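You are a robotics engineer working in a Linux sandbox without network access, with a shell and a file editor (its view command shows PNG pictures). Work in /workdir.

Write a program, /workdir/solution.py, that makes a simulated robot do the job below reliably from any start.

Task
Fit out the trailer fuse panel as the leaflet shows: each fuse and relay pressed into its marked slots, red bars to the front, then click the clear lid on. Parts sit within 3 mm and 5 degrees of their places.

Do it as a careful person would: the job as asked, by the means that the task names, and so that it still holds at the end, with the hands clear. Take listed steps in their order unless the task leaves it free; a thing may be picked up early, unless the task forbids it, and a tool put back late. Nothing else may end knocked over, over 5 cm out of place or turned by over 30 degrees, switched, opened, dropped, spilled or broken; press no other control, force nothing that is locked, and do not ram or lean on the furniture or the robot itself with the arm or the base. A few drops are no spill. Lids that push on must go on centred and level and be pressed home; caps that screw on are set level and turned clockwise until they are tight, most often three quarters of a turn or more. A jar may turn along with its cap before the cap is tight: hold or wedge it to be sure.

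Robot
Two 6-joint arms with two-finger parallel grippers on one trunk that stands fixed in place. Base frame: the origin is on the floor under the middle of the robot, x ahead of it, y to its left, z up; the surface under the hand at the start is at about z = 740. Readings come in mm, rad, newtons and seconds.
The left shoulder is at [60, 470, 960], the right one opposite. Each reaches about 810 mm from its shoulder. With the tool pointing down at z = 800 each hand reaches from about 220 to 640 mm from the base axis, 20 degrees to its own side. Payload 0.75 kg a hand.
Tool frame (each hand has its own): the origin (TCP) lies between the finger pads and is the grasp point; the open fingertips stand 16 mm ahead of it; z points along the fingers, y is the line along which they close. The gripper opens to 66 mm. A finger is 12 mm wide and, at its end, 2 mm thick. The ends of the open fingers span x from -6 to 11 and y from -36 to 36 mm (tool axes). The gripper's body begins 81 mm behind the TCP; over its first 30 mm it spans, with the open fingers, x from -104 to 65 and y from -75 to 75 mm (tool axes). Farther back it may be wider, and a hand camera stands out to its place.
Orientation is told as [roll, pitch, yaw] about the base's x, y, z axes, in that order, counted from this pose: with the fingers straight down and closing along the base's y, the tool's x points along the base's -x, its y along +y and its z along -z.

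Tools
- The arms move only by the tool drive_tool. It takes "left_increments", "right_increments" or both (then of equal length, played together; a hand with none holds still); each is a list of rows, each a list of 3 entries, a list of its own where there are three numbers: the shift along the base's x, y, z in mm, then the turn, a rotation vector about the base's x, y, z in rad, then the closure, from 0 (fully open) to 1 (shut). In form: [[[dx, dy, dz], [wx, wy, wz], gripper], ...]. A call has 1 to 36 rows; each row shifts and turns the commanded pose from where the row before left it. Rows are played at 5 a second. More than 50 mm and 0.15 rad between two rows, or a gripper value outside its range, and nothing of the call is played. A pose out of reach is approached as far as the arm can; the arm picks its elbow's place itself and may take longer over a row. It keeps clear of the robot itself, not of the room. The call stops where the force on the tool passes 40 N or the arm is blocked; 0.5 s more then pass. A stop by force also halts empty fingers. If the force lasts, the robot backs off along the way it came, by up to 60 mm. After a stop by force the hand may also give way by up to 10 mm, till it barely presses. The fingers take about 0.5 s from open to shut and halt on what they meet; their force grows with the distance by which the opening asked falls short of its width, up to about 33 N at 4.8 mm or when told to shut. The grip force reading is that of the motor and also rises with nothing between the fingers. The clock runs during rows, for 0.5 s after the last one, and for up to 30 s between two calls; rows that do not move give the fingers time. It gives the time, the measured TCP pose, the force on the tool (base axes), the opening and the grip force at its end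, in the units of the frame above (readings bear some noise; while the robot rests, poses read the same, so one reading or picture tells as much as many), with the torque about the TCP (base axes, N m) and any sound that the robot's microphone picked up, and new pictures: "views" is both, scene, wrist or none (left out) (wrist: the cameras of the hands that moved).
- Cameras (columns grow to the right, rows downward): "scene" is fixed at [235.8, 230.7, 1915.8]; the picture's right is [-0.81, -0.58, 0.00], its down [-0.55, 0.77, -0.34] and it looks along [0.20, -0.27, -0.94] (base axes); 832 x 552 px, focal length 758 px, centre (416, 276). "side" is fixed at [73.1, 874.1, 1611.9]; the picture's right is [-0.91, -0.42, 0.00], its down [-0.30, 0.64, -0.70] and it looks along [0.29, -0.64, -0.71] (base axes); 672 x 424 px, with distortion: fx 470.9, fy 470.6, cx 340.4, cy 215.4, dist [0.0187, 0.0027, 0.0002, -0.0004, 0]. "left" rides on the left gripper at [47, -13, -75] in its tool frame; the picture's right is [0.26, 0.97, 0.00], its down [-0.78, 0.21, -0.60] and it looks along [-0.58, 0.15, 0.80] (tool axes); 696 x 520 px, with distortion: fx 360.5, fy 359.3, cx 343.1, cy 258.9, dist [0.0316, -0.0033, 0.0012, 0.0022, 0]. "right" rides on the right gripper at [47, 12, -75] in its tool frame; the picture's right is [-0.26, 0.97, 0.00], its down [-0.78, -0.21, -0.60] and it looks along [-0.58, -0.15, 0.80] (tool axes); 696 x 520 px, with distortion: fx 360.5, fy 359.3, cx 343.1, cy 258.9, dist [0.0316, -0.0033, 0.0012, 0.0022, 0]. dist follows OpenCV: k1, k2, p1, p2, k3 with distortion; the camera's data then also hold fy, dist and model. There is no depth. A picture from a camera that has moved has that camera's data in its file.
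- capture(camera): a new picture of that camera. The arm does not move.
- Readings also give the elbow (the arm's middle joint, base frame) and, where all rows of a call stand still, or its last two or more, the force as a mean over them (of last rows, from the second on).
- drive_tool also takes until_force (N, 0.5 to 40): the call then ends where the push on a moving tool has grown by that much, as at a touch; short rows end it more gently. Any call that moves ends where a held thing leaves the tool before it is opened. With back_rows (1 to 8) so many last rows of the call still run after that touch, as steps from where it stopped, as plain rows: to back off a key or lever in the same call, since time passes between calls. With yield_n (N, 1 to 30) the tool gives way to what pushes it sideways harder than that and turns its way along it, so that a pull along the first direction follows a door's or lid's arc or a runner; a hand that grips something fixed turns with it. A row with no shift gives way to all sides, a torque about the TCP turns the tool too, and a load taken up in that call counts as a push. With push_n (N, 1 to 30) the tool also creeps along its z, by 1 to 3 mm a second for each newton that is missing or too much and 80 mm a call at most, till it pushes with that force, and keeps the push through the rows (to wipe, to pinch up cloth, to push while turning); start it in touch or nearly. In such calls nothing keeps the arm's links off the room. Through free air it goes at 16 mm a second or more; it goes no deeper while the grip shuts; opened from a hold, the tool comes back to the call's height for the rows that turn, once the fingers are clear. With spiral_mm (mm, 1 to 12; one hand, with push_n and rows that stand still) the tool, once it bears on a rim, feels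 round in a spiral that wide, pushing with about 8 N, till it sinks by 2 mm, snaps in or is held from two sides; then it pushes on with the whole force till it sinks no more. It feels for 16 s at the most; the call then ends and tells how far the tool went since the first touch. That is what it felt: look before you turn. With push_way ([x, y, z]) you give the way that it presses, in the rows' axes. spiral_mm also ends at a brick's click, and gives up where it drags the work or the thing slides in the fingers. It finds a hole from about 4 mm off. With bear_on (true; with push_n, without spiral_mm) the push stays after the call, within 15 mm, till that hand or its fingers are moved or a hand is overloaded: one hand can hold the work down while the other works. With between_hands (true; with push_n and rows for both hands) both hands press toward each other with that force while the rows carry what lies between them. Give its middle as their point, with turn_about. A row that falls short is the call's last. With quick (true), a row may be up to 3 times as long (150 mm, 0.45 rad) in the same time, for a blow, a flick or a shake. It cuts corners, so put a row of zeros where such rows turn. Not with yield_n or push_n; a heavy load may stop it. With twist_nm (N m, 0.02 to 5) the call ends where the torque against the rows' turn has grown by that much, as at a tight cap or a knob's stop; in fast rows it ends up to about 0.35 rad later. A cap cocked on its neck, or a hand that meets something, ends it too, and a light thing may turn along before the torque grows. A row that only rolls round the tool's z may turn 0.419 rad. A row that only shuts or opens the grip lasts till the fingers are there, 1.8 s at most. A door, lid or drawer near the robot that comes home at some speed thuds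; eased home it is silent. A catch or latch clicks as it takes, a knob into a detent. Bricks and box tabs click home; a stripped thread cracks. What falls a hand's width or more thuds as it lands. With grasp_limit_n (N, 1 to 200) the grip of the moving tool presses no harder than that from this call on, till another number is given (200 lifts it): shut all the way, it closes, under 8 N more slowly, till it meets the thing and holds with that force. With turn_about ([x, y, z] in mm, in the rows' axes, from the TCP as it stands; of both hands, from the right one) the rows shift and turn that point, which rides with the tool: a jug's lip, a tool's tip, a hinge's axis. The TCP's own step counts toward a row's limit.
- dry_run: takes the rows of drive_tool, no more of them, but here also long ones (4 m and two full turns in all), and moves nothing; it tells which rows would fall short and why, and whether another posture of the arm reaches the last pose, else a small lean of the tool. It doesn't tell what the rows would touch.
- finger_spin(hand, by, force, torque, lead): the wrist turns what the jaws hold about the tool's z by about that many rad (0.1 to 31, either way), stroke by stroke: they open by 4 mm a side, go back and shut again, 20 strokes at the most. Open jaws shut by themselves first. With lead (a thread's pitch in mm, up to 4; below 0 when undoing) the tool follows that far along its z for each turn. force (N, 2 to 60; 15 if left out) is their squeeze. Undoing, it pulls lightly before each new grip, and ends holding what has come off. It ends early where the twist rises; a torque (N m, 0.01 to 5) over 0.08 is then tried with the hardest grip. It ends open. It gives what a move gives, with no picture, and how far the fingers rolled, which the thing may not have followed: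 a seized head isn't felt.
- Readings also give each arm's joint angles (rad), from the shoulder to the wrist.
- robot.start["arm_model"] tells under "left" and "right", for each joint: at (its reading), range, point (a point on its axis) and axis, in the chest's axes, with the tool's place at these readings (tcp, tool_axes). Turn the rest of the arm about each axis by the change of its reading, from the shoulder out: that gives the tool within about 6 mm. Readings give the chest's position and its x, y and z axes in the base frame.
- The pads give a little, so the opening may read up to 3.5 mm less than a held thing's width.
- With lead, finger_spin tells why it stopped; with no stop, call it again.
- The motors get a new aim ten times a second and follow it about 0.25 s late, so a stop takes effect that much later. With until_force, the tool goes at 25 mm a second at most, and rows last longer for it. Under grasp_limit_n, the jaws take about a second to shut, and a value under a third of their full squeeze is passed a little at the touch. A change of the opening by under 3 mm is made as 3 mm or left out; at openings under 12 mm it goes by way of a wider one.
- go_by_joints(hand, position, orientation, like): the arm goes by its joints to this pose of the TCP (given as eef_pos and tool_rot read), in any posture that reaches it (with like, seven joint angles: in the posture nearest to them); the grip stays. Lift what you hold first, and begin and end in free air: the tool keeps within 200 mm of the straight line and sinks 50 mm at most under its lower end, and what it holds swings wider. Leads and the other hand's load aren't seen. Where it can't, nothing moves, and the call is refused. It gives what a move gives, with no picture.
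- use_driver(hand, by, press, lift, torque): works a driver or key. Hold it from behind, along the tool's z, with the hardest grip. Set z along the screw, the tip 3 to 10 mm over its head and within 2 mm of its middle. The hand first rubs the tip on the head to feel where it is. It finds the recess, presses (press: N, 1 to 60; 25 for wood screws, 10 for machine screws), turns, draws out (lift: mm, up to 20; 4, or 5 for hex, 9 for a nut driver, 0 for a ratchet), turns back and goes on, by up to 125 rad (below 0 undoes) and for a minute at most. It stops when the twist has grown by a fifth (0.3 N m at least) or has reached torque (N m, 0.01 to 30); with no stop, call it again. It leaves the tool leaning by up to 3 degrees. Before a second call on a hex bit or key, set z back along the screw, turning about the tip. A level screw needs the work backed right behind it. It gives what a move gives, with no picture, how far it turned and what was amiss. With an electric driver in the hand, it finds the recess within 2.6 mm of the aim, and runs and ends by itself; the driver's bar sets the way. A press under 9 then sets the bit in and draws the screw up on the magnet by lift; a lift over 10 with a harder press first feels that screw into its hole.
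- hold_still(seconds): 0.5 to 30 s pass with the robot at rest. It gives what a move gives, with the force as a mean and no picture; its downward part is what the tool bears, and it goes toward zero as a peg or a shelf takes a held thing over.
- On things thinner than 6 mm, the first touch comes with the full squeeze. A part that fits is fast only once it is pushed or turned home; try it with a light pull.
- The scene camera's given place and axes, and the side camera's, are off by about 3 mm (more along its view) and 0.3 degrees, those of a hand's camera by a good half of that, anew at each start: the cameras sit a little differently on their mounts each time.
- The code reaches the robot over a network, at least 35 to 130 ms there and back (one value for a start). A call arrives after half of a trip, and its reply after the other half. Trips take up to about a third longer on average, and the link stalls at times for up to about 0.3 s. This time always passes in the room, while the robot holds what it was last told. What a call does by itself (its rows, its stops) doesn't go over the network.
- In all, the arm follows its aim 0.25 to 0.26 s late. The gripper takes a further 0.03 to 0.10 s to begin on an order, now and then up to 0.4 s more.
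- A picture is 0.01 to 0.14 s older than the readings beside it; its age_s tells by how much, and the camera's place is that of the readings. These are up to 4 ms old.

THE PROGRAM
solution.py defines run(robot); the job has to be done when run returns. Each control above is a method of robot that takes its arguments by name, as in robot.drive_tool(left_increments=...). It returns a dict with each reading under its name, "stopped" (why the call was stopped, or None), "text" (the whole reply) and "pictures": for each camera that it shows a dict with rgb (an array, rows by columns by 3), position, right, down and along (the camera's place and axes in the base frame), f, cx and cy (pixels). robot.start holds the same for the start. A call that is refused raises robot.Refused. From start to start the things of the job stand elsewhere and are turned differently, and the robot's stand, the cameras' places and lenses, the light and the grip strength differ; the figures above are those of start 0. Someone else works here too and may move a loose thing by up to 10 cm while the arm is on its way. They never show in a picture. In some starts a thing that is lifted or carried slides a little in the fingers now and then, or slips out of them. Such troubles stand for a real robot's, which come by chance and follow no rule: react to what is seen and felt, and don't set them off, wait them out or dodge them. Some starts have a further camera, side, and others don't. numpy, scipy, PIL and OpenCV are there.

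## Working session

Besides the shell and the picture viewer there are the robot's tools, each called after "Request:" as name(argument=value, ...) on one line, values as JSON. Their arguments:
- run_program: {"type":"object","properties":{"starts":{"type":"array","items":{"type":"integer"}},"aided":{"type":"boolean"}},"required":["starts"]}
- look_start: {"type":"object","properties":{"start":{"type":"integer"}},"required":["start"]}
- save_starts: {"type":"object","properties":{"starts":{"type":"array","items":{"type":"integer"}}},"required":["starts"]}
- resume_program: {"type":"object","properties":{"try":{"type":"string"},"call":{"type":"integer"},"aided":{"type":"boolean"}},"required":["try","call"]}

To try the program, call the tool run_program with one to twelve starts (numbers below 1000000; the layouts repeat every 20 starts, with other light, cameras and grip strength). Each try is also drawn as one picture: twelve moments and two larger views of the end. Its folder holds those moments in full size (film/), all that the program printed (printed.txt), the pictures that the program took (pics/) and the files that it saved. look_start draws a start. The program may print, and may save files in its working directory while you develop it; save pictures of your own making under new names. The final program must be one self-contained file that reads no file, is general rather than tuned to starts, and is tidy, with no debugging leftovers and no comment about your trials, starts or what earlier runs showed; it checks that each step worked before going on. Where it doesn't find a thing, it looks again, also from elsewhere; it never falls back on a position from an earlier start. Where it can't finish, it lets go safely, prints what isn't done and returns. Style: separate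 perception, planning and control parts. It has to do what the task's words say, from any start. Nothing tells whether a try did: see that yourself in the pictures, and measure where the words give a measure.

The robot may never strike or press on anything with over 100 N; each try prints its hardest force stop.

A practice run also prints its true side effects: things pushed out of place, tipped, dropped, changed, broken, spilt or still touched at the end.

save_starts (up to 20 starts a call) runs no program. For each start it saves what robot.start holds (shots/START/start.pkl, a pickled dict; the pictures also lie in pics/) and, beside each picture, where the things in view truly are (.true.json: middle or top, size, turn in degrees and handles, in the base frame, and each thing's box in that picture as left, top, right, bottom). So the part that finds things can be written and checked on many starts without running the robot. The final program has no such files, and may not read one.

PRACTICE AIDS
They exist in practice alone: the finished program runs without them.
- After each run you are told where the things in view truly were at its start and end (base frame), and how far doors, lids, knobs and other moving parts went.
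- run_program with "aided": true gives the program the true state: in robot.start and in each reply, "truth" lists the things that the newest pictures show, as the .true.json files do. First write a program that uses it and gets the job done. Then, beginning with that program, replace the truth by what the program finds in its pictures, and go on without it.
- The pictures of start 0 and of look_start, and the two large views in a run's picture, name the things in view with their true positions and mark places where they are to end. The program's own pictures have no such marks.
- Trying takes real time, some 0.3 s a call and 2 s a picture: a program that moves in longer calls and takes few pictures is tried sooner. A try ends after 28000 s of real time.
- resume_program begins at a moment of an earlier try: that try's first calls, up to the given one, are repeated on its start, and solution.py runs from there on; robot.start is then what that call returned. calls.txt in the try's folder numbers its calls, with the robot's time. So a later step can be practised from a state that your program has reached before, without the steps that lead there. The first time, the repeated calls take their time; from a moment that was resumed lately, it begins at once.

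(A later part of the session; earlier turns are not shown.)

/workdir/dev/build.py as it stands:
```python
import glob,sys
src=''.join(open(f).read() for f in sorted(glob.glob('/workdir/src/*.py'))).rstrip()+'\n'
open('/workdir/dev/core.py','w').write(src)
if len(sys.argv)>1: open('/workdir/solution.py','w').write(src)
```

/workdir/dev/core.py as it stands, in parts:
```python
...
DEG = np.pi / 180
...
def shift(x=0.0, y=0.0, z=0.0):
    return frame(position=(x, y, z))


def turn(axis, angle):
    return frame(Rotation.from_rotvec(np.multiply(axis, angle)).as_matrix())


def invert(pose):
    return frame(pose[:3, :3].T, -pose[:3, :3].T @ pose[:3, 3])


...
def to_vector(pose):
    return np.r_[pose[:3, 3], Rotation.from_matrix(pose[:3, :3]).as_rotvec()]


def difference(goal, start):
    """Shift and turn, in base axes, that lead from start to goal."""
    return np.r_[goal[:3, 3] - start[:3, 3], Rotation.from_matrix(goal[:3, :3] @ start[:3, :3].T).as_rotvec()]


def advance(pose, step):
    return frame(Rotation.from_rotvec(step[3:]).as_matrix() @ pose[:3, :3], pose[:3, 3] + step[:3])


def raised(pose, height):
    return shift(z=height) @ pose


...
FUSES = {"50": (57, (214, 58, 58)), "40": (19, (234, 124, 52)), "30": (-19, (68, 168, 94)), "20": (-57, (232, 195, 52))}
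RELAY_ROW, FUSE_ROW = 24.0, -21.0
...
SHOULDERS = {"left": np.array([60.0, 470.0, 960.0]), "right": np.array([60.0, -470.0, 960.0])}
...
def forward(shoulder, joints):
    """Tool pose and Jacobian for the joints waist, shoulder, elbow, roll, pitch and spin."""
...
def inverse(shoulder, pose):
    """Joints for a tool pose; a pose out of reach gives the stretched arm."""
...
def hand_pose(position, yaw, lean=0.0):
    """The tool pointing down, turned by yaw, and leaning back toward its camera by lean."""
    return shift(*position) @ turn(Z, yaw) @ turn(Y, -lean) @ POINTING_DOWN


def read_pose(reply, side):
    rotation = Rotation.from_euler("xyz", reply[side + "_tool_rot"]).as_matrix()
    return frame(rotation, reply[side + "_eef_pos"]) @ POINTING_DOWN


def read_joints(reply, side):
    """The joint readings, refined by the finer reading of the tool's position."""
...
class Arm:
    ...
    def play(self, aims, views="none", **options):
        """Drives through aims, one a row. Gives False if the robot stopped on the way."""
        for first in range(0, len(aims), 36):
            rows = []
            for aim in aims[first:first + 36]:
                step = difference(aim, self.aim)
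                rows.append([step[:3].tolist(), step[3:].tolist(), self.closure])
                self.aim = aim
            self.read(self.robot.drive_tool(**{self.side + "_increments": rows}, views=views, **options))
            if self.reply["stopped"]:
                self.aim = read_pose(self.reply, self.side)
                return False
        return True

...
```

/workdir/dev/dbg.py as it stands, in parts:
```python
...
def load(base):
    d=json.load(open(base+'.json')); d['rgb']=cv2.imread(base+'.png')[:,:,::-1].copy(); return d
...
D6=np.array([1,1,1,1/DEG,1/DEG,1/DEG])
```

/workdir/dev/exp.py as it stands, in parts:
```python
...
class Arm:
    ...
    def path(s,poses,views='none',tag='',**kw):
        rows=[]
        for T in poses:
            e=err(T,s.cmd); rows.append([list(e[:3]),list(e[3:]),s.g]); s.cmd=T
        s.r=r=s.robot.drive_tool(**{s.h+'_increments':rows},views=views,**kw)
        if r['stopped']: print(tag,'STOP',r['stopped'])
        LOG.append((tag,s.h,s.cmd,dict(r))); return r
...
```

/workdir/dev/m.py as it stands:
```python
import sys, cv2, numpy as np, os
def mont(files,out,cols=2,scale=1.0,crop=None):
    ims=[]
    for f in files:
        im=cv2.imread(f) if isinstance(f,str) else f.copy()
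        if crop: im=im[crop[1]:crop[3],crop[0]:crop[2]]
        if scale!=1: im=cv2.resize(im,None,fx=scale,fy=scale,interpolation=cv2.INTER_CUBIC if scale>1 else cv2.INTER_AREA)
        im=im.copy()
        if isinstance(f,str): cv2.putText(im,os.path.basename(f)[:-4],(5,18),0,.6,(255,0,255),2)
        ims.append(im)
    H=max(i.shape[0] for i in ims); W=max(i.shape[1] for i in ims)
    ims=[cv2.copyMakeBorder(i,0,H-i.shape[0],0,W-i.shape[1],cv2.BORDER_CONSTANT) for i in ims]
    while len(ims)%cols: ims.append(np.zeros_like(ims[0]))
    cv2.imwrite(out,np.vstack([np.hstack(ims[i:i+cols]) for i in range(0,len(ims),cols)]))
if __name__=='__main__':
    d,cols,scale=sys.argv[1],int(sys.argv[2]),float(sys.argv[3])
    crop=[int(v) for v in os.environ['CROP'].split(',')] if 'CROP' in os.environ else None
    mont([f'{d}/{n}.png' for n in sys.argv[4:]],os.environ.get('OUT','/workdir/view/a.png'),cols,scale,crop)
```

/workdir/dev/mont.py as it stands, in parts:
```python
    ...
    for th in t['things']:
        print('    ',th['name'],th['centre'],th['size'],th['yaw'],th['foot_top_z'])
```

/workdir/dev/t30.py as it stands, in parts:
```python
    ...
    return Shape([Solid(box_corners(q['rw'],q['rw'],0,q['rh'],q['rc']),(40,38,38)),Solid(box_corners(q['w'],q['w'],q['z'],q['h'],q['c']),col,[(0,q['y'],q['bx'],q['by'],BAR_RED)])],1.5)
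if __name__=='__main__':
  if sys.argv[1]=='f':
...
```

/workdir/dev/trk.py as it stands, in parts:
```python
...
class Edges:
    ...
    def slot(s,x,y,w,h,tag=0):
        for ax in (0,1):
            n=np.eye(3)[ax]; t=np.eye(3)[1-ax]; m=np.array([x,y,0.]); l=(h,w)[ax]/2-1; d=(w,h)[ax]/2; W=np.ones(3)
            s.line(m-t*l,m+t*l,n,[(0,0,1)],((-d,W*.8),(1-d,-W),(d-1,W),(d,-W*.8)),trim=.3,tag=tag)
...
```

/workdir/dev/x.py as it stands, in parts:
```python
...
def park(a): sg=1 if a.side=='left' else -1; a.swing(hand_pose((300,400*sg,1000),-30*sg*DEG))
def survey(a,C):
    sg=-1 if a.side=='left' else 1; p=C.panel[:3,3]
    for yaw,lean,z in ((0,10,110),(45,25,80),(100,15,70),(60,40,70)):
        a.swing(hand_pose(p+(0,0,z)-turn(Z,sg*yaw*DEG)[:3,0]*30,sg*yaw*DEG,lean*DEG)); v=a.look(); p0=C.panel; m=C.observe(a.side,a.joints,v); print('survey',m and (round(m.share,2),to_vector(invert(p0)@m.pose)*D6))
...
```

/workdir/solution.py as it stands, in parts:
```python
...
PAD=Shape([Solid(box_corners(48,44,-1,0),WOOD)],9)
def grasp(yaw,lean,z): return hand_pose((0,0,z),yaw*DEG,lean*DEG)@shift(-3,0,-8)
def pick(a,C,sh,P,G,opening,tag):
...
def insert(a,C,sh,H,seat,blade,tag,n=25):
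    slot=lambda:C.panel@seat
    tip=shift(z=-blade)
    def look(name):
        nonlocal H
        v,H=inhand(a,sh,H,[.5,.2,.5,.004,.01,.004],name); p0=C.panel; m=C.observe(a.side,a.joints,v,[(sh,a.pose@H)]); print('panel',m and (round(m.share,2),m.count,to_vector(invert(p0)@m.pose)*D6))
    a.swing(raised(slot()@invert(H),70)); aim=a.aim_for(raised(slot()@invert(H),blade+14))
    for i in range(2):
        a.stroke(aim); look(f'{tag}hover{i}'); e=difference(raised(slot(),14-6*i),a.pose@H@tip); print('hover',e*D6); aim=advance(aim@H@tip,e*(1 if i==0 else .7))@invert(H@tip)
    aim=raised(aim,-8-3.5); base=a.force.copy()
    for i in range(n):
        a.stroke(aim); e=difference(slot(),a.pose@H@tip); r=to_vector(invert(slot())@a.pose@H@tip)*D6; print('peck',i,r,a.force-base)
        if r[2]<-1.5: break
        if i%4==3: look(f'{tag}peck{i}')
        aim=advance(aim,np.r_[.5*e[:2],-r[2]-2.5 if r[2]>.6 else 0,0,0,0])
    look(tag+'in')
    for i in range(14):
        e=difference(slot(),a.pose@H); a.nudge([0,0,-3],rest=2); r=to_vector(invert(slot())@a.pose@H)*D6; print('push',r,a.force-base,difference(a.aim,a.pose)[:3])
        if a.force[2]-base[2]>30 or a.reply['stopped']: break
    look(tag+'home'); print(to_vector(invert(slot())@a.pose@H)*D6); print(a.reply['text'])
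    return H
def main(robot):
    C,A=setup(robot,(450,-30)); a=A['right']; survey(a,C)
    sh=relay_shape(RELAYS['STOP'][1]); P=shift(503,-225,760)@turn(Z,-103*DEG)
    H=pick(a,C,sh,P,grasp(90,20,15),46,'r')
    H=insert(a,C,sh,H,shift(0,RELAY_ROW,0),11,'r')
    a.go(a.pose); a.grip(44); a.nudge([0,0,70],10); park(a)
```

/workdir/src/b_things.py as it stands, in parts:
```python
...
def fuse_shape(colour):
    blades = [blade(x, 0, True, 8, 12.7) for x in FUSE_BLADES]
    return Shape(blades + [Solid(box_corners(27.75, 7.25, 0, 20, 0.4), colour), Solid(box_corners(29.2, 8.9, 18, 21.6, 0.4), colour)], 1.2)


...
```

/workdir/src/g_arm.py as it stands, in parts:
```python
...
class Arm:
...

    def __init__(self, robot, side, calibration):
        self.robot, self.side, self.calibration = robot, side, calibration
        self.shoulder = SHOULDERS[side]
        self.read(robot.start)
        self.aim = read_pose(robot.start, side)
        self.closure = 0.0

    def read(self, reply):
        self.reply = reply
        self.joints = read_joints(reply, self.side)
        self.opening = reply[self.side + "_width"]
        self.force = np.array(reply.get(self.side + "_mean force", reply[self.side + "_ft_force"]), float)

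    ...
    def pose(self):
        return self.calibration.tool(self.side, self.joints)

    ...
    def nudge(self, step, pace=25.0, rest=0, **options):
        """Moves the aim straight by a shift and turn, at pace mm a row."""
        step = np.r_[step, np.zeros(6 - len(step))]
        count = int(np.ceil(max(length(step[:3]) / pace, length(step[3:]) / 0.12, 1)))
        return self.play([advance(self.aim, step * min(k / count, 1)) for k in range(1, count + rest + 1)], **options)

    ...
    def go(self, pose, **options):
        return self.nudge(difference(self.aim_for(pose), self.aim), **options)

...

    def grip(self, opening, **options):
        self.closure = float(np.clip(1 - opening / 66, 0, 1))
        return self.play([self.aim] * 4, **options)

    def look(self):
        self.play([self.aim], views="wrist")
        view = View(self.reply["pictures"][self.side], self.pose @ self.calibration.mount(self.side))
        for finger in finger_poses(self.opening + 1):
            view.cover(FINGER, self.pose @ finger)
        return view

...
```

Request:
run_program(starts=[3], aided=true)

```text
start 3: the program ran to its end; ended at 84 s after 50 calls; force stops 1, the hardest at 42 N; side effects: none; picture: runs/021_start3/film.png
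truly, at the start (base frame, mm): plug-in relay middle [440.0, -211.0, 767.0], turned -13.0 degrees; plug-in relay middle [503.0, -225.0, 767.0], turned -103.0 degrees; plug-in relay middle [378.0, -197.0, 767.0], turned 167.0 degrees; maxi fuse middle [466.0, 222.0, 765.0], turned -61.0 degrees; maxi fuse middle [385.0, 178.0, 765.0], turned -61.0 degrees; maxi fuse middle [507.0, 244.0, 765.0], turned -61.0 degrees; maxi fuse middle [426.0, 200.0, 765.0], turned -61.0 degrees; clear panel lid middle [297.0, 2.0, 770.0], turned -99.0 degrees; wooden fuse block middle [446.0, 211.0, 750.0], turned -61.0 degrees; banded short socket middle [360.0, 385.0, 759.0], turned -61.0 degrees; wooden relay block middle [440.0, -211.0, 750.0], turned -103.0 degrees; banded short socket middle [435.0, 380.0, 759.0], turned -77.0 degrees; banded deep socket middle [520.0, 380.0, 778.0], turned -109.0 degrees; banded short socket middle [370.0, 450.0, 759.0], turned -135.0 degrees; banded short socket middle [445.0, 445.0, 759.0], turned -93.0 degrees; fuse panel leaflet middle [682.0, -89.0, 873.0], turned -83.0 degrees
truly, at the end (base frame, mm): plug-in relay middle [439.0, -212.0, 767.0], turned -13.0 degrees; plug-in relay middle [475.0, -30.0, 778.0], turned -90.0 degrees; plug-in relay middle [376.0, -197.0, 767.0], turned 167.0 degrees; maxi fuse middle [466.0, 222.0, 765.0], turned -61.0 degrees; maxi fuse middle [385.0, 178.0, 765.0], turned -61.0 degrees; maxi fuse middle [507.0, 244.0, 765.0], turned -61.0 degrees; maxi fuse middle [426.0, 200.0, 765.0], turned -61.0 degrees; clear panel lid middle [297.0, 2.0, 770.0], turned -99.0 degrees; banded short socket middle [360.0, 385.0, 759.0], turned -61.0 degrees; banded short socket middle [370.0, 450.0, 759.0], turned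 -135.0 degrees; banded short socket middle [435.0, 380.0, 759.0], turned -77.0 degrees; banded short socket middle [445.0, 445.0, 759.0], turned -93.0 degrees; banded deep socket middle [520.0, 380.0, 778.0], turned -109.0 degrees; banded deep socket middle [530.0, 450.0, 778.0], turned -125.0 degrees; wooden relay block middle [439.0, -212.0, 750.0], turned -103.0 degrees; wooden fuse block middle [446.0, 211.0, 750.0], turned -61.0 degrees
 0.05] [-5.45 -5.9   5.23] [ 3.38  1.39 -5.72]
push [-0.27  0.08  7.03  0.16  0.15  0.02] [-3.88 -3.78  7.12] [ 3.32  1.36 -8.41]
push [-0.46 -0.    5.5   0.16  0.14  0.08] [-5.88 -4.88  9.02] [ 3.4   1.17 -9.88]
push [-0.38  0.16  5.11  0.23  0.12 -0.01] [-6.77 -5.37 11.29] [  3.26   1.24 -12.49]
push [-0.6   0.13  4.09  0.44  0.1   0.15] [-6.67 -5.08 15.3 ] [  3.38   1.01 -14.47]
push [-0.65  0.11  4.11  0.52  0.06  0.13] [-9.68 -8.93 16.33] [  3.43   0.94 -17.49]
push [-0.55  0.9   3.53  0.68  0.07  0.06] [-9.8  -9.91 18.86] [  2.7    1.05 -19.9 ]
push [-0.81  1.89  2.84  0.93  0.08  0.23] [ -9.94 -10.15  20.44] [  1.82   0.8  -22.2 ]
   call 41 drive_tool None ['heard: snap']
push [-0.82  1.87 -0.41  0.92  0.05  0.25] [-12.81 -12.66  21.04] [  1.83   0.77 -21.95]
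push [-0.92  2.01 -0.54  0.94  0.14  0.17] [-11.61 -10.68  23.91] [  1.7    0.7  -24.82]
push [-0.91  2.   -0.52  0.95  0.17  0.13] [-14.01 -12.91  26.33] [  1.72   0.73 -27.84]
push [-1.08  2.02 -0.64  1.02  0.2   0.1 ] [-15.77 -14.99  28.62] [  1.73   0.57 -30.71]
push [-1.04  2.14 -0.7   1.09  0.18  0.05] [-17.79 -16.69  30.67] [  1.63   0.59 -33.65]
inhand 0.52 107 [ 0.02  0.34  0.02 -0.32 -0.14  0.21] y 0.02
panel (1.0, 218, array([-0.46,  0.28, -0.72, -0.1 , -0.01,  0.04]))
[-1.09  2.44 -0.49  0.8   0.01  0.25]
t: 75.8
left_eef_pos: [298.2, 399.1, 1003.4]
left_tool_rot: [-0.023, -0.003, -0.524]
left_ft_force: [0.4, -0.4, -0.7]
left_mean force: [0.53, -0.47, -0.04]
left_torque: [-0.01, 0.03, 0.05]
left_width: 65.9
left_gripper_force: 0.1
left_joint angles: [0.271, -0.344, 0.0, 2.114, 0.023, 1.375, -0.258]
left_elbow: [17.0, 482.0, 1263.1]
right_eef_pos: [473.2, -31.4, 791.3]
right_tool_rot: [0.032, -0.347, -0.042]
right_ft_force: [-16.8, -15.2, 32.1]
right_mean force: [-16.36, -15.22, 32.5]
right_torque: [-0.58, 0.39, -0.01]
right_width: 26.4
right_gripper_force: 32.9
right_joint angles: [0.901, 0.935, 0.0, 1.016, -0.314, 0.979, 1.084]
right_elbow: [232.0, -252.9, 1089.9]
right joints allow a turn about the tool's z of: [1.92, -4.014]
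chest position: [-0.8, -0.4, 959.9]
chest axes: [[1.0, 0.0, 0.0009], [0.0, 1.0, 0.0004], [-0.0009, -0.0004, 1.0]]
   call 47 drive_tool stopped in row 1 (right hand): the force on the tool passed its limit at 42 N (the readings are from after the stop); the commanded pose is now the measured one ['stopped in row 1 (right hand): the force on the tool passed its limit at 42 N (the readings are from after the stop); the commanded pose is now the measured one']
```

```bash
cd /workdir; head -40 runs/021_start3/printed.txt | cut -c1-200; python3 dev/m.py runs/021_start3 3 .8 rpart0 rh1 rhover0 rhover1 rin rhome
```

```text
survey (0.97, array([ 0.28, -7.62,  0.87, -1.87,  1.73, -1.38]))
survey (0.99, array([ 1.25,  1.36,  0.06,  0.14, -0.02,  0.03]))
survey (0.99, array([-0.19,  1.41, -0.45,  0.08, -0.06, -0.1 ]))
survey (0.99, array([ 0.04,  0.2 ,  0.04,  0.08, -0.03, -0.08]))
first [ 2.33 -0.83 -4.08 -0.41  0.05 -0.43]
second [-0.38  2.11 -0.32 -0.05  0.04 -0.19]
part 0.9135620594024658 0.6846473029045643 165 [ 3.84 -0.31 -1.05 -0.05  0.01  0.66]
grasp [ 1.23 -1.09  0.56  0.02 -0.   -0.36] [0.6 1.3 1.7]
part 0.8043478260869565 185 [-0.34 -0.12  0.45 -0.24  0.17  0.16]
closed 26.4 [-0.01  1.2   1.29 -0.31  0.2   0.14] [0.31 0.18 2.2 ] 33.1
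inhand 0.88 181 [ 0.1  -0.01 -0.03 -0.09  0.24 -0.  ] y -0.1
inhand 0.91 187 [-0.01 -0.    0.    0.06 -0.    0.04] y -0.08
panel (1.0, 250, array([ 0.18, -0.08, -0.2 ,  0.  , -0.01,  0.06]))
hover [ 4.88  0.92 -0.15 -0.08 -0.08 -0.92]
inhand 0.95 194 [-0.06  0.06 -0.15  0.03 -0.01  0.01] y -0.02
panel (1.0, 228, array([ 0.07, -0.24, -0.02,  0.01,  0.03,  0.03]))
hover [-2.43 -0.99 -6.82 -0.12  0.1   0.18]
peck 0 [-1.15 -2.3   0.4   0.16  0.17  0.05] [-0.47 -0.86 -0.4 ]
peck 1 [ 0.47 -0.64 -1.08  0.2   0.17  0.15] [-0.47 -0.96  1.3 ]
peck 2 [-0.69 -0.48 -0.91  0.08  0.12  0.09] [-1.17 -0.36  0.9 ]
peck 3 [ 0.44  1.59 -0.14  0.31  0.29  0.11] [-1.17  0.24  4.4 ]
inhand 0.83 171 [-0.06 -0.02 -0.07  0.01  0.01 -0.02] y 0.04
panel (1.0, 222, array([ 0.  ,  0.08, -0.03, -0.03,  0.04,  0.  ]))
peck 4 [-0.15 -0.03 -1.56  0.18  0.17  0.04] [-0.57 -0.96  0.5 ]
inhand 0.86 176 [ 0.01 -0.07 -0.01 -0.11 -0.01  0.03] y 0.04
panel (0.99, 226, array([ 0.11, -0.08, -0.03, -0.02,  0.01,  0.02]))
push [-0.24 -0.18  8.35  0.09  0.17  0.03] [-3.07 -3.82  3.5 ] [ 3.55  1.4  -3.73]
push [-0.25 -0.01  7.34  0.09  0.18  0.05] [-5.45 -5.9   5.23] [ 3.38  1.39 -5.72]
push [-0.27  0.08  7.03  0.16  0.15  0.02] [-3.88 -3.78  7.12] [ 3.32  1.36 -8.41]
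push [-0.46 -0.    5.5   0.16  0.14  0.08] [-5.88 -4.88  9.02] [ 3.4   1.17 -9.88]
push [-0.38  0.16  5.11  0.23  0.12 -0.01] [-6.77 -5.37 11.29] [  3.26   1.24 -12.49]
push [-0.6   0.13  4.09  0.44  0.1   0.15] [-6.67 -5.08 15.3 ] [  3.38   1.01 -14.47]
push [-0.65  0.11  4.11  0.52  0.06  0.13] [-9.68 -8.93 16.33] [  3.43   0.94 -17.49]
push [-0.55  0.9   3.53  0.68  0.07  0.06] [-9.8  -9.91 18.86] [  2.7    1.05 -19.9 ]
push [-0.81  1.89  2.84  0.93  0.08  0.23] [ -9.94 -10.15  20.44] [  1.82   0.8  -22.2 ]
   call 41 drive_tool None ['heard: snap']
push [-0.82  1.87 -0.41  0.92  0.05  0.25] [-12.81 -12.66  21.04] [  1.83   0.77 -21.95]
push [-0.92  2.01 -0.54  0.94  0.14  0.17] [-11.61 -10.68  23.91] [  1.7    0.7  -24.82]
push [-0.91  2.   -0.52  0.95  0.17  0.13] [-14.01 -12.91  26.33] [  1.72   0.73 -27.84]
push [-1.08  2.02 -0.64  1.02  0.2   0.1 ] [-15.77 -14.99  28.62] [  1.73   0.57 -30.71]
```

View /workdir/view/a.png

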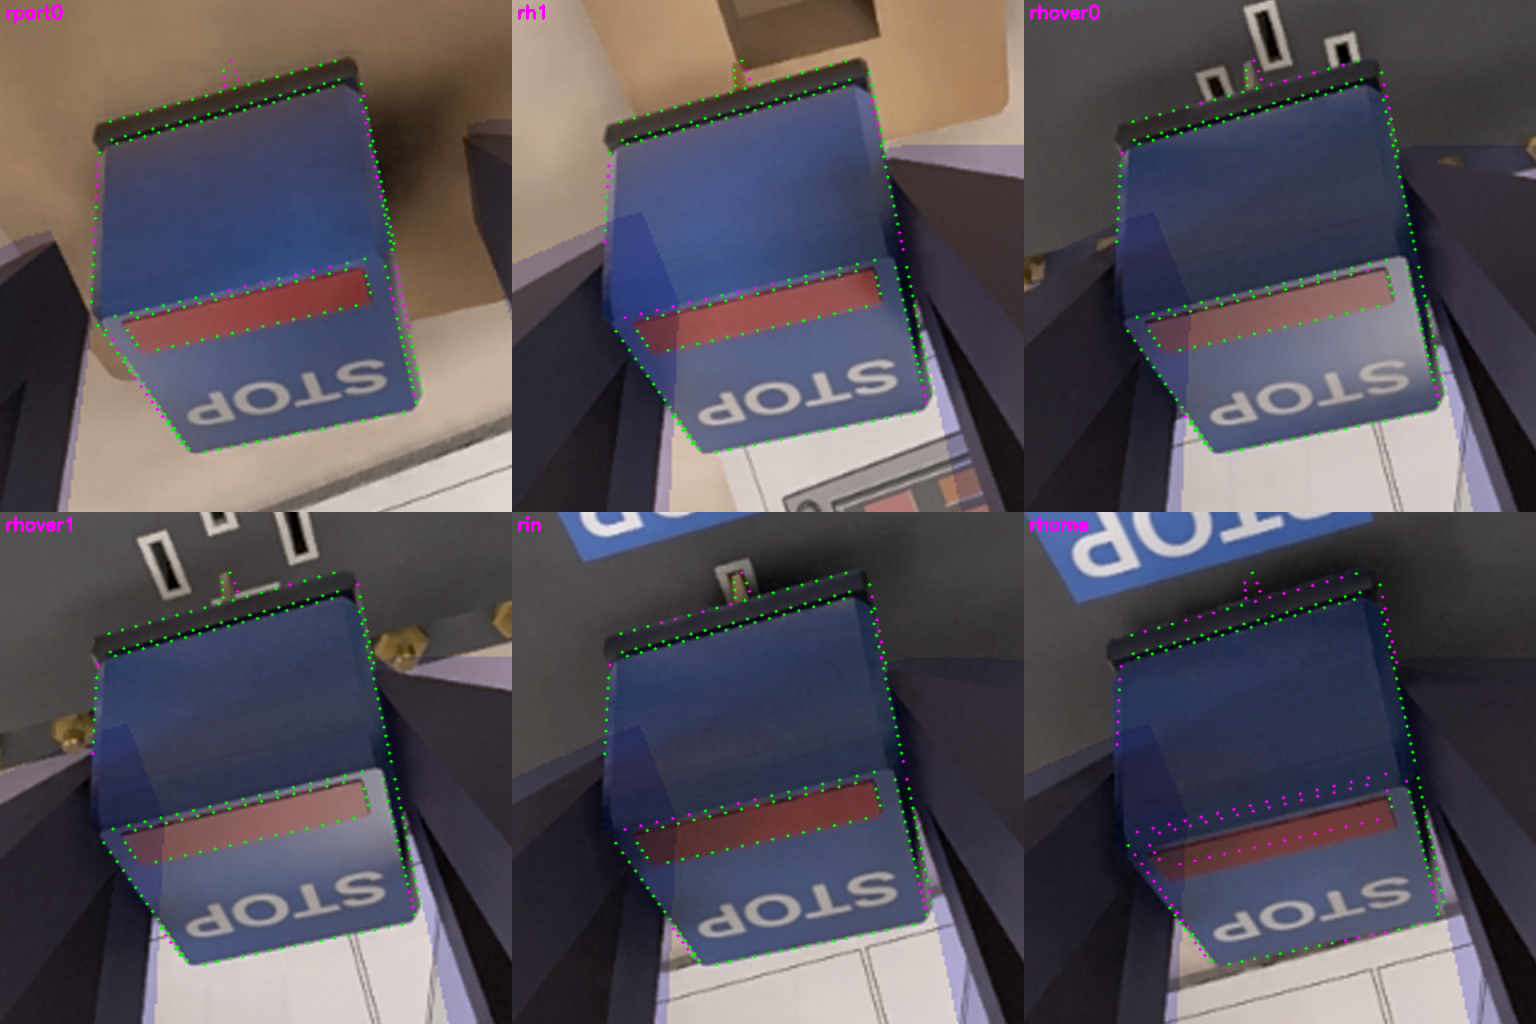

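```bash
cd /workdir; cat > dev/t33.py <<'E'
from dbg import *
def replay(L,side):
    aim=read_pose(L[0][2],side); out=[]
    for name,kw,r in L[1:]:
        if name!='drive_tool': continue
        for row in kw.get(side+'_increments',[]): aim=advance(aim,np.r_[row[0],row[1]])
        if r['stopped']: aim=read_pose(r,side); continue
        if side+'_increments' not in kw: continue
        q=read_joints(r,side); T,J=forward(SHOULDERS[side],q); J=J.copy(); J[:3]/=1000
        tau=J.T@np.r_[r.get(side+'_mean force',r[side+'_ft_force']),r[side+'_torque']]
        out.append((inverse(SHOULDERS[side],aim)-q,tau,q))
    return out
if __name__=='__main__':
    L=pickle.load(open('/workdir/runs/021_start3/log.pkl','rb'))
    O=replay(L,'right'); d=np.array([o[0] for o in O]); t=np.array([o[1] for o in O])
    for k in range(6):
        p=np.polyfit(d[:,k],t[:,k],1); print(k,p,np.std(t[:,k]-np.polyval(p,d[:,k])))
    for a,b in zip(d[20:],t[20:]): print(a*1e3,b)
    for name,kw,r in L[-6:]:
        print([ (x['centre'],x['yaw'],x['tilt'],x['foot_top_z']) for x in r.get('truth',[]) if x['name']=='plug-in relay'])
E
cd dev; python3 t33.py
```

```text
0 [-39.46   0.24] 0.336825363292555
1 [-162.78    0.26] 2.2188329570479004
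2 [ 8.57 -0.57] 1.4025978996292239
3 [-11.87  -0.14] 0.17530247930104936
4 [-20.14   0.73] 1.145708538988123
5 [-0.57 -0.05] 0.06638127617966012
[ -3.65  19.21 -37.13  -2.24  19.91   7.11] [ 0.07 -0.47 -0.14  0.    0.07 -0.02]
[ -1.46  13.63 -22.77  -3.97  14.38   9.39] [-0.34 -0.7  -0.69 -0.13 -0.26 -0.  ]
[ -1.45  13.3  -23.01  -4.08  14.25   9.38] [ 0.2  -0.79 -0.76 -0.02 -0.33 -0.03]
[ -6.68  24.07 -38.5   -0.59  20.27   0.93] [ 0.08 -0.39 -0.33 -0.02 -0.1  -0.06]
[ -4.84  24.76 -45.32   0.63  27.65   2.03] [ 0.05 -1.43 -0.89 -0.12 -0.18 -0.07]
[ -5.76  20.56 -35.9   -1.72  20.29   3.32] [ 0.55 -1.19 -0.77  0.08 -0.18 -0.01]
[ -2.79  23.67 -40.3    0.39  26.91   3.82] [ 0.8  -3.35 -2.03 -0.07 -0.4  -0.03]
[ -2.68  23.62 -40.2    0.43  27.01   3.83] [ 0.63 -3.23 -1.78 -0.07 -0.2  -0.02]
[ -4.1   19.92 -37.09  -0.34  23.94   2.56] [ 0.03 -0.93 -0.61 -0.05 -0.12 -0.01]
[ -4.1   19.63 -37.1   -0.35  24.05   2.56] [ 0.28 -1.03 -0.61  0.02 -0.1  -0.05]
[ -4.45  22.65 -35.9   -0.47  20.06   2.63] [-0.03 -2.14 -0.48 -0.1   0.48 -0.02]
[ -4.15  25.53 -34.6   -1.41  16.39   4.62] [ 0.18 -2.59 -0.04 -0.05  1.08 -0.07]
[ -4.58  29.61 -33.47  -0.54  11.23   4.65] [ 0.31 -3.98 -1.26 -0.14  0.67 -0.06]
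[ -4.83  31.77 -32.58  -1.2    8.39   6.54] [ 0.76 -4.74 -1.22 -0.01  1.   -0.08]
[ -5.09  35.85 -31.74  -0.23   3.41   5.63] [ 0.93 -5.85 -1.57 -0.02  1.18 -0.09]
[ -6.29  40.66 -35.22   3.21   4.17   5.47] [ 1.   -8.14 -2.8  -0.26  1.12 -0.13]
[ -7.03  45.68 -34.85   4.36  -1.29   5.43] [ 0.76 -7.95 -1.68 -0.24  2.04 -0.15]
[ -6.66  49.2  -34.     6.5   -4.29   4.4 ] [ 0.39 -9.29 -2.22 -0.39  2.15 -0.14]
[ -6.53  52.62 -33.78   9.6   -4.55   6.37] [  0.27 -10.11  -2.56  -0.52   2.25  -0.12]
[ -6.61  52.26 -33.98   9.9   -4.52   6.26] [  0.63 -10.12  -1.92  -0.46   2.6   -0.17]
[ -6.43  57.6  -34.54   8.92  -8.07   6.25] [  0.87 -12.06  -3.37  -0.53   2.2   -0.16]
[ -6.39  63.51 -35.61   7.91 -12.29   7.07] [  1.01 -12.92  -3.13  -0.52   2.76  -0.18]
[ -6.84  68.97 -36.6    8.22 -15.86   7.  ] [  0.9  -13.79  -3.01  -0.53   3.25  -0.17]
[ -7.12  74.3  -37.08   8.89 -20.58   6.77] [  1.05 -14.51  -2.83  -0.52   3.73  -0.17]
[ -7.13  74.06 -36.81   8.93 -20.65   6.77] [  0.88 -15.09  -3.22  -0.64   3.62  -0.18]
[-0.17 -0.69  2.15 -0.82  0.85  0.34] [ 0.01 -0.04  0.23 -0.01  0.18 -0.03]
[  0.18 -37.77  22.35  -2.39  -8.9    1.73] [-0.12  1.44  1.1   0.13  0.36  0.08]
[  6.08 -19.16  56.49 -25.59 -34.23  -1.61] [ 0.02 -0.09 -0.88  0.07 -0.55  0.06]
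[([439.0, -212.0, 767.0], -13.0, 0, [749.0, 786.0]), ([475.0, -30.0, 778.0], -90.0, 3, [759.0, 798.0]), ([376.0, -197.0, 767.0], 167.0, 0, [749.0, 786.0])]
[([439.0, -212.0, 767.0], -13.0, 0, [749.0, 786.0]), ([475.0, -30.0, 778.0], -90.0, 3, [759.0, 798.0]), ([376.0, -197.0, 767.0], 167.0, 0, [749.0, 786.0])]
[([439.0, -212.0, 767.0], -13.0, 0, [749.0, 786.0]), ([475.0, -30.0, 778.0], -90.0, 4, [759.0, 798.0]), ([376.0, -197.0, 767.0], 167.0, 0, [749.0, 786.0])]
[([439.0, -212.0, 767.0], -13.0, 0, [749.0, 786.0]), ([475.0, -30.0, 778.0], -90.0, 3, [759.0, 798.0]), ([376.0, -197.0, 767.0], 167.0, 0, [749.0, 786.0])]
[([439.0, -212.0, 767.0], -13.0, 0, [749.0, 786.0]), ([475.0, -30.0, 778.0], -90.0, 3, [759.0, 798.0]), ([376.0, -197.0, 767.0], 167.0, 0, [749.0, 786.0])]
[([439.0, -212.0, 767.0], -13.0, 0, [749.0, 786.0]), ([475.0, -30.0, 778.0], -90.0, 3, [759.0, 798.0]), ([376.0, -197.0, 767.0], 167.0, 0, [749.0, 786.0])]
```

```bash
cd /workdir; python3 - <<'E'
s=open('src/g_arm.py').read()
s=s.replace('''    def grip(self''','''    def pressing(self, aim, force, point):
        """The aim at which a tool that bears on something at a point pushes straight down harder by force."""
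        joints = inverse(self.shoulder, aim)
        wrench = -force * np.r_[Z, np.cross(point - self.pose[:3, 3], Z)]
        return forward(self.shoulder, joints + wrench @ forward(self.shoulder, self.joints)[1] / self.STIFFNESS)[0]

    def grip(self''').replace('''    def __init__(self, robot, side''','''    STIFFNESS = np.array([250, 258, 250, 80, 83, 30]) * 1000.0  # of the joints, in N mm per rad

    def __init__(self, robot, side''')
open('src/g_arm.py','w').write(s)
s=open('solution.py').read()
a=s.index("    for i in range(14):"); b=s.index("    look(tag+'home')")
s=s[:a]+'''    aim=a.aim; z0=a.pose[2,3]; rem=(a.pose@H)[2,3]-slot()[2,3]
    for F in (2,6,10,14,18,22,26,30):
        new=a.pressing(raised(aim,a.pose[2,3]-z0-3),F,(a.pose@H)[:3,3]); a.nudge(difference(new,a.aim),3,rest=2); r=to_vector(invert(slot())@a.pose@H)*D6; print('push',F,r,a.force-base,a.reply[a.side+'_torque'])
        if 'snap' in a.reply['text'] or a.reply['stopped']: break
    a.nudge(difference(raised(aim,a.pose[2,3]-z0),a.aim),6,rest=2); print('eased',to_vector(invert(slot())@a.pose@H)*D6,a.force-base)
'''+s[b:].replace("; print(a.reply['text'])","; print([(x['centre'],x['yaw'],x['tilt']) for x in a.reply['truth'] if x['centre'][2]>772])")
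s=s.replace("r[2]<-1.5","r[2]<-.9")
s=s.replace("    a.go(a.pose); a.grip(44); a.nudge([0,0,70],10); park(a)\n",'''    a.grip(44); a.nudge([0,0,70],10); park(a)
    a=A['left']; survey(a,C)
    sh=fuse_shape(FUSES['20'][1]); P=shift(466,222,760)@turn(Z,-61*DEG)
    H=pick(a,C,sh,P,grasp(0,20,13),28,'f'); a.nudge([0,0,30])
    H=insert(a,C,sh,H,shift(-57,FUSE_ROW,0),12.7,'f')
    a.grip(22); a.nudge([0,0,70],10)
    sh=fuse_shape(FUSES['30'][1]); P=shift(385,178,760)@turn(Z,-61*DEG)
    H=pick(a,C,sh,P,grasp(90,20,13),46,'e'); a.nudge([0,0,30])
    H=insert(a,C,sh,H,shift(19,FUSE_ROW,0),12.7,'e')
    a.grip(44); a.nudge([0,0,70],10); park(a)
''')
s=s.replace("def grasp(yaw,lean,z): return hand_pose((0,0,z),yaw*DEG,lean*DEG)@shift(-3,0,-8)","def grasp(yaw,lean,z): return hand_pose((0,0,z),yaw*DEG,lean*DEG)@shift(-3,0,-8)")
open('solution.py','w').write(s)
E
python3 dev/build.py; python3 - <<'E'
import sys; sys.path.insert(0,'/workdir/dev')
from x import *
def grasp(yaw,lean,z): return hand_pose((0,0,z),yaw*DEG,lean*DEG)@shift(-3,0,-8)
for P,G in ((shift(466,222,760)@turn(Z,-61*DEG),grasp(0,20,13)),(shift(429,27,770)@turn(Z,-90*DEG),grasp(0,20,13)),(shift(385,178,760)@turn(Z,-61*DEG),grasp(90,20,13)),(shift(429,-49,770)@turn(Z,-90*DEG),grasp(90,20,13))):
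    print(inverse(SHOULDERS['left'],P@G))
E
```

```text
[-0.47  0.55  1.82 -0.4   0.52  0.92]
[-0.79  0.83  1.23 -0.32  0.86  0.96]
[-0.89  0.56  1.81  0.5   0.78 -1.75]
[-1.05  1.21  0.47  0.31  1.3  -1.11]
```

Request:
run_program(starts=[3], aided=true)

```text
start 3: the program ran to its end; ended at 197 s after 107 calls; force stops 0; side effects: none; picture: runs/022_start3/film.png
truly, at the start (base frame, mm): plug-in relay middle [440.0, -211.0, 767.0], turned -13.0 degrees; plug-in relay middle [503.0, -225.0, 767.0], turned -103.0 degrees; plug-in relay middle [378.0, -197.0, 767.0], turned 167.0 degrees; maxi fuse middle [466.0, 222.0, 765.0], turned -61.0 degrees; maxi fuse middle [385.0, 178.0, 765.0], turned -61.0 degrees; maxi fuse middle [507.0, 244.0, 765.0], turned -61.0 degrees; maxi fuse middle [426.0, 200.0, 765.0], turned -61.0 degrees; clear panel lid middle [297.0, 2.0, 770.0], turned -99.0 degrees; wooden fuse block middle [446.0, 211.0, 750.0], turned -61.0 degrees; banded short socket middle [360.0, 385.0, 759.0], turned -61.0 degrees; wooden relay block middle [440.0, -211.0, 750.0], turned -103.0 degrees; banded short socket middle [435.0, 380.0, 759.0], turned -77.0 degrees; banded deep socket middle [520.0, 380.0, 778.0], turned -109.0 degrees; banded short socket middle [370.0, 450.0, 759.0], turned -135.0 degrees; banded short socket middle [445.0, 445.0, 759.0], turned -93.0 degrees; fuse panel leaflet middle [682.0, -89.0, 873.0], turned -83.0 degrees
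truly, at the end (base frame, mm): plug-in relay middle [438.0, -212.0, 767.0], turned -14.0 degrees; plug-in relay middle [474.0, -30.0, 778.0], turned -90.0 degrees; plug-in relay middle [375.0, -197.0, 767.0], turned 166.0 degrees; maxi fuse middle [429.0, 28.0, 775.0], turned -90.0 degrees; maxi fuse middle [429.0, -49.0, 775.0], turned -90.0 degrees; maxi fuse middle [501.0, 247.0, 765.0], turned -63.0 degrees; maxi fuse middle [420.0, 205.0, 765.0], turned -62.0 degrees; clear panel lid middle [297.0, 2.0, 770.0], turned -99.0 degrees; banded short socket middle [360.0, 385.0, 759.0], turned -61.0 degrees; banded short socket middle [435.0, 380.0, 759.0], turned -77.0 degrees; banded short socket middle [445.0, 445.0, 759.0], turned -93.0 degrees; banded deep socket middle [520.0, 380.0, 778.0], turned -109.0 degrees; wooden relay block middle [437.0, -212.0, 750.0], turned -104.0 degrees; banded deep socket middle [530.0, 450.0, 778.0], turned -125.0 degrees; wooden fuse block middle [440.0, 215.0, 750.0], turned -63.0 degrees; socket holder middle [460.0, 670.0, 753.0], turned -90.0 degrees
.4 ] [-0.03  0.83  2.69] 33.0
inhand 0.88 123 [ 0.11 -0.24  0.45  0.9   0.25 -0.08] y -0.11
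inhand 0.96 133 [ 0.04 -0.05 -0.02 -0.05  0.04 -0.04] y -0.15
panel (0.9, 260, array([ 0.07,  0.02, -0.28,  0.04,  0.05, -0.05]))
hover [ 0.92 -4.37  1.52 -0.14 -0.16  0.55]
   call 86 drive_tool None ['left hand out of reach, approached as far as the arm can: row 3 (row 3: joint 2 at its end (1 is at the shoulder); short by 5.0 mm and 0.0 rad)']
inhand 0.95 129 [-0.06 -0.03 -0.12 -0.13  0.01  0.01] y -0.09
panel (0.86, 376, array([ 0.31,  0.28,  0.03, -0.  ,  0.  , -0.07]))
hover [ -1.4   -1.74 -42.95   0.03  -0.05  -0.08]
peck 0 [-8.12  2.23 -0.74 -0.72  0.9  -0.19] [ 0.67 -2.37 -1.64]
peck 1 [-1.35  2.21  6.06 -0.32  0.22 -0.24] [ 4.77 -6.27 -1.64]
peck 2 [-0.98  1.93 -0.37 -0.35  0.16 -0.11] [ 2.07 -2.67 -0.74]
peck 3 [-0.24  0.58 -0.81 -0.3   0.17 -0.1 ] [ 1.67 -1.17 -1.24]
inhand 0.97 135 [ 0.03 -0.01  0.32 -0.08  0.   -0.02] y -0.12
panel (0.81, 205, array([-0.18, -0.11, -0.13,  0.03,  0.02, -0.02]))
peck 4 [-0.64 -0.24 -7.67 -0.27  0.35 -0.18] [  8.97 -11.47  -2.44]
inhand 0.75 104 [ 0.08 -0.19  0.01 -0.26  0.01 -0.02] y -0.2
panel (0.72, 187, array([ 0.03, -0.01, -0.05,  0.01,  0.03, -0.03]))
push 2 [-0.7  -0.71  3.64 -0.34  0.12 -0.34] [  8.78 -13.6   -0.68] [-0.03, -0.01, 0.04]
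push 6 [-0.98 -0.07  3.08  0.09 -0.26 -0.58] [ 10.24 -15.21   0.02] [-0.11, -0.11, 0.08]
push 10 [-1.05 -0.09  2.87  0.22 -0.45 -0.42] [ 5.64 -5.23  0.35] [-0.32, -0.35, 0.06]
push 14 [-0.85 -0.42  0.35  0.2  -0.5  -0.45] [ 7.93 -8.96  2.55] [-0.37, -0.37, 0.04]
push 18 [-0.95 -0.43  0.23  0.33 -0.66 -0.52] [ 7.74 -8.56  7.25] [-0.27, -0.18, 0.08]
push 22 [-1.02 -0.3   0.14  0.4  -0.57 -0.39] [ 11.98 -15.9   12.1 ] [0.03, 0.01, 0.04]
push 26 [-1.04 -0.26  0.04  0.42 -0.62 -0.44] [ 10.32 -13.75  14.61] [0.07, -0.14, 0.18]
push 30 [-1.06 -0.17 -0.01  0.42 -0.59 -0.41] [  9.75 -13.06  19.63] [0.01, -0.16, 0.18]
eased [-0.89 -0.65  9.4  -0.3   0.05  0.15] [-1.34  3.21 -2.03]
inhand 0.86 119 [-0.    0.04 -0.01  0.11 -0.01 -0.  ] y -0.2
panel (0.78, 197, array([-0.25, -0.01,  0.02,  0.  , -0.  ,  0.01]))
[-0.78 -0.53  9.51 -0.19  0.02  0.15]
[([474.0, -30.0, 778.0], -90.0, 1), ([429.0, 28.0, 775.0], -90.0, 0), ([428.0, -48.0, 784.0], -90.0, 0), ([682.0, -89.0, 873.0], -83.0, 0), ([520.0, 380.0, 778.0], -109.0, 0)]
   call 106 drive_tool None ['left hand out of reach, approached as far as the arm can: row 7 (row 7: joint 2 at its end (1 is at the shoulder); short by 5.0 mm and 0.0 rad)']
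```

```bash
cd /workdir; grep -v "^survey" runs/022_start3/printed.txt | cut -c1-170 | grep -v "^panel"; python3 dev/m.py runs/022_start3 4 .65 fpart0 fh1 fin fhome epart0 eh1 ein ehome
```

```text
first [ 2.26 -0.52 -3.75 -0.28  0.32 -0.76]
second [-0.2   1.94  0.07 -0.29 -0.16  0.18]
part 0.9127626419067383 0.6887966804979253 166 [ 3.7   0.55 -0.8  -0.01 -0.08  0.46]
grasp [ 0.85 -1.22 -0.32 -0.17 -0.24 -0.32] [1.2 1.  1.7]
part 0.8043478260869565 185 [-0.19 -0.34  0.2  -0.13 -0.09 -0.02]
closed 26.4 [ 0.16  0.74  0.6   0.08 -0.17 -0.03] [0.3  0.38 2.14] 33.0
inhand 0.83 177 [ 0.44  0.08 -0.15 -0.14  0.05 -0.18] y -0.44
inhand 0.91 195 [ 0.    0.   -0.01  0.06 -0.03  0.05] y -0.44
hover [ 4.47  0.47 -0.54 -0.47 -0.13 -0.98]
inhand 0.89 190 [-0.17 -0.01 -0.27  0.02 -0.08  0.01] y -0.27
hover [-1.56  0.21 -5.01  0.53  0.1   0.22]
peck 0 [-2.02 -1.25  1.09  0.07  0.19  0.17] [1.4  2.12 0.73]
peck 1 [-0.06 -0.04 -1.85  0.3   0.36  0.32] [2.2  2.12 1.13]
inhand 0.87 187 [-0.01 -0.11  0.02 -0.17 -0.02  0.01] y -0.26
push 2 [0.16 0.14 7.16 0.17 0.3  0.28] [-2.77 -2.72  6.28] [0.02, -0.01, 0.06]
push 6 [0.02 0.11 5.1  0.35 0.29 0.29] [-2.34 -1.14 10.07] [-0.03, 0.1, 0.05]
push 10 [-0.06  0.17  4.07  0.19  0.2   0.16] [-2.37 -1.8  15.49] [-0.12, 0.04, 0.01]
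push 14 [0.01 0.16 3.59 0.33 0.35 0.12] [-1.    0.14 18.06] [0.0, 0.08, 0.13]
   call 32 drive_tool None ['heard: snap']
push 18 [ 0.12  0.28 -0.43  0.23  0.25  0.16] [ 1.51  1.93 17.97] [0.06, -0.02, 0.1]
eased [ 0.06  0.23 -0.27  0.1   0.2   0.01] [-1.86 -1.07  3.92]
inhand 0.85 187 [-0.07  0.01  0.08 -0.27  0.03  0.01] y -0.19
[-0.04  0.22 -0.17 -0.16  0.21  0.03]
[([474.0, -30.0, 778.0], -90.0, 0), ([682.0, -89.0, 873.0], -83.0, 0), ([520.0, 380.0, 778.0], -109.0, 0)]
first [ 1.49 -2.48 -5.67  0.97 -1.3   0.13]
second [ 0.08 -0.55 -0.22 -0.1   0.21 -0.08]
part 0.831407368183136 0.7245508982035929 121 [ 1.48 -0.92 -0.   -0.09  0.13  0.14]
grasp [-0.42  1.18  1.06 -0.03  0.01  0.11] [-0.3 -0.3  1.8]
part 0.7426900584795322 127 [ 0.69  0.34 -0.39  0.05 -0.11 -0.45]
closed 6.8 [-0.55  0.79  1.08 -0.03 -0.15 -0.2 ] [-0.14  0.29  1.94] 33.5
inhand 0.88 44 [ 0.17 -0.04  0.19 -0.19 -0.54 -0.11] y -0.04
inhand 0.82 41 [-0.1   0.01  0.08 -0.02  0.   -0.01] y -0.03
hover [ 0.75 -4.05 -4.28  0.07 -1.59 -0.  ]
inhand 0.88 44 [ 0.02  0.06  0.07  0.05 -0.09  0.  ] y 0.03
hover [-0.56  0.56 -3.62  0.05 -0.02 -0.07]
peck 0 [ 0.49 -0.28 -1.69  0.03 -0.17  0.19] [ 0.33 -1.2  -0.39]
inhand 0.84 42 [ 0.09  0.04  0.11  0.02 -0.1   0.  ] y 0.07
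push 2 [ 0.49  0.11  8.79  0.37 -0.43 -0.06] [0.14 0.42 1.59] [-0.11, -0.14, 0.0]
push 6 [-0.14  0.24  5.05  0.24 -0.42 -0.06] [ 2.51 -1.5   6.03] [0.08, -0.01, 0.02]
push 10 [-0.21  0.62  3.89  0.22 -0.53  0.04] [-0.09  0.61 11.5 ] [0.0, -0.06, 0.01]
   call 66 drive_tool None ['heard: snap']
push 14 [-0.12  0.67 -0.45  0.13 -0.43 -0.13] [ 3.3  -2.52 12.26] [0.05, -0.05, 0.0]
eased [-0.11  0.41 -0.46  0.13 -0.34 -0.23] [0.29 0.99 0.31]
inhand 0.64 32 [ 0.01  0.05  0.08  0.04  0.08 -0.01] y 0.12
[-0.08  0.4  -0.42  0.18 -0.26 -0.24]
[([474.0, -30.0, 778.0], -90.0, 1), ([429.0, 28.0, 775.0], -90.0, 0), ([682.0, -89.0, 873.0], -83.0, 0), ([520.0, 380.0, 778.0], -109.0, 0), ([530.0, 450.0, 778.0], -125.
first [ 0.02 -2.03 -6.35  0.19  0.7   0.28]
second [ 0.57  0.03 -1.57 -0.01  0.08 -0.12]
part 0.8722858428955078 0.7591623036649214 145 [-1.44 -2.62 -0.88  0.07 -0.    0.54]
grasp [-1.86 -0.06  0.4  -0.03  0.03  0.01] [ 0.5 -1.   1.9]
grasp [ 1.96  1.5  -0.75 -0.    0.08  0.05] [ 0.4 -1.1  1.6]
grasp [ 0.23 -0.92  0.86 -0.22 -0.1   0.04] [0.4 0.5 1.7]
part 0.6927374301675978 124 [ 0.13  0.27 -0.01 -0.11  0.01  0.09]
closed 26.4 [ 0.73  0.06  1.13 -0.21 -0.12  0.4 ] [-0.03  0.83  2.69] 33.0
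inhand 0.88 123 [ 0.11 -0.24  0.45  0.9   0.25 -0.08] y -0.11
inhand 0.96 133 [ 0.04 -0.05 -0.02 -0.05  0.04 -0.04] y -0.15
hover [ 0.92 -4.37  1.52 -0.14 -0.16  0.55]
   call 86 drive_tool None ['left hand out of reach, approached as far as the arm can: row 3 (row 3: joint 2 at its end (1 is at the shoulder); short by 5.0 mm and 0.0 ra
inhand 0.95 129 [-0.06 -0.03 -0.12 -0.13  0.01  0.01] y -0.09
hover [ -1.4   -1.74 -42.95   0.03  -0.05  -0.08]
peck 0 [-8.12  2.23 -0.74 -0.72  0.9  -0.19] [ 0.67 -2.37 -1.64]
peck 1 [-1.35  2.21  6.06 -0.32  0.22 -0.24] [ 4.77 -6.27 -1.64]
peck 2 [-0.98  1.93 -0.37 -0.35  0.16 -0.11] [ 2.07 -2.67 -0.74]
peck 3 [-0.24  0.58 -0.81 -0.3   0.17 -0.1 ] [ 1.67 -1.17 -1.24]
inhand 0.97 135 [ 0.03 -0.01  0.32 -0.08  0.   -0.02] y -0.12
peck 4 [-0.64 -0.24 -7.67 -0.27  0.35 -0.18] [  8.97 -11.47  -2.44]
inhand 0.75 104 [ 0.08 -0.19  0.01 -0.26  0.01 -0.02] y -0.2
push 2 [-0.7  -0.71  3.64 -0.34  0.12 -0.34] [  8.78 -13.6   -0.68] [-0.03, -0.01, 0.04]
push 6 [-0.98 -0.07  3.08  0.09 -0.26 -0.58] [ 10.24 -15.21   0.02] [-0.11, -0.11, 0.08]
push 10 [-1.05 -0.09  2.87  0.22 -0.45 -0.42] [ 5.64 -5.23  0.35] [-0.32, -0.35, 0.06]
push 14 [-0.85 -0.42  0.35  0.2  -0.5  -0.45] [ 7.93 -8.96  2.55] [-0.37, -0.37, 0.04]
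push 18 [-0.95 -0.43  0.23  0.33 -0.66 -0.52] [ 7.74 -8.56  7.25] [-0.27, -0.18, 0.08]
push 22 [-1.02 -0.3   0.14  0.4  -0.57 -0.39] [ 11.98 -15.9   12.1 ] [0.03, 0.01, 0.04]
push 26 [-1.04 -0.26  0.04  0.42 -0.62 -0.44] [ 10.32 -13.75  14.61] [0.07, -0.14, 0.18]
push 30 [-1.06 -0.17 -0.01  0.42 -0.59 -0.41] [  9.75 -13.06  19.63] [0.01, -0.16, 0.18]
eased [-0.89 -0.65  9.4  -0.3   0.05  0.15] [-1.34  3.21 -2.03]
inhand 0.86 119 [-0.    0.04 -0.01  0.11 -0.01 -0.  ] y -0.2
[-0.78 -0.53  9.51 -0.19  0.02  0.15]
[([474.0, -30.0, 778.0], -90.0, 1), ([429.0, 28.0, 775.0], -90.0, 0), ([428.0, -48.0, 784.0], -90.0, 0), ([682.0, -89.0, 873.0], -83.0, 0), ([520.0, 380.0, 778.0], -109.0
   call 106 drive_tool None ['left hand out of reach, approached as far as the arm can: row 7 (row 7: joint 2 at its end (1 is at the shoulder); short by 5.0 mm and 0.0 r
```

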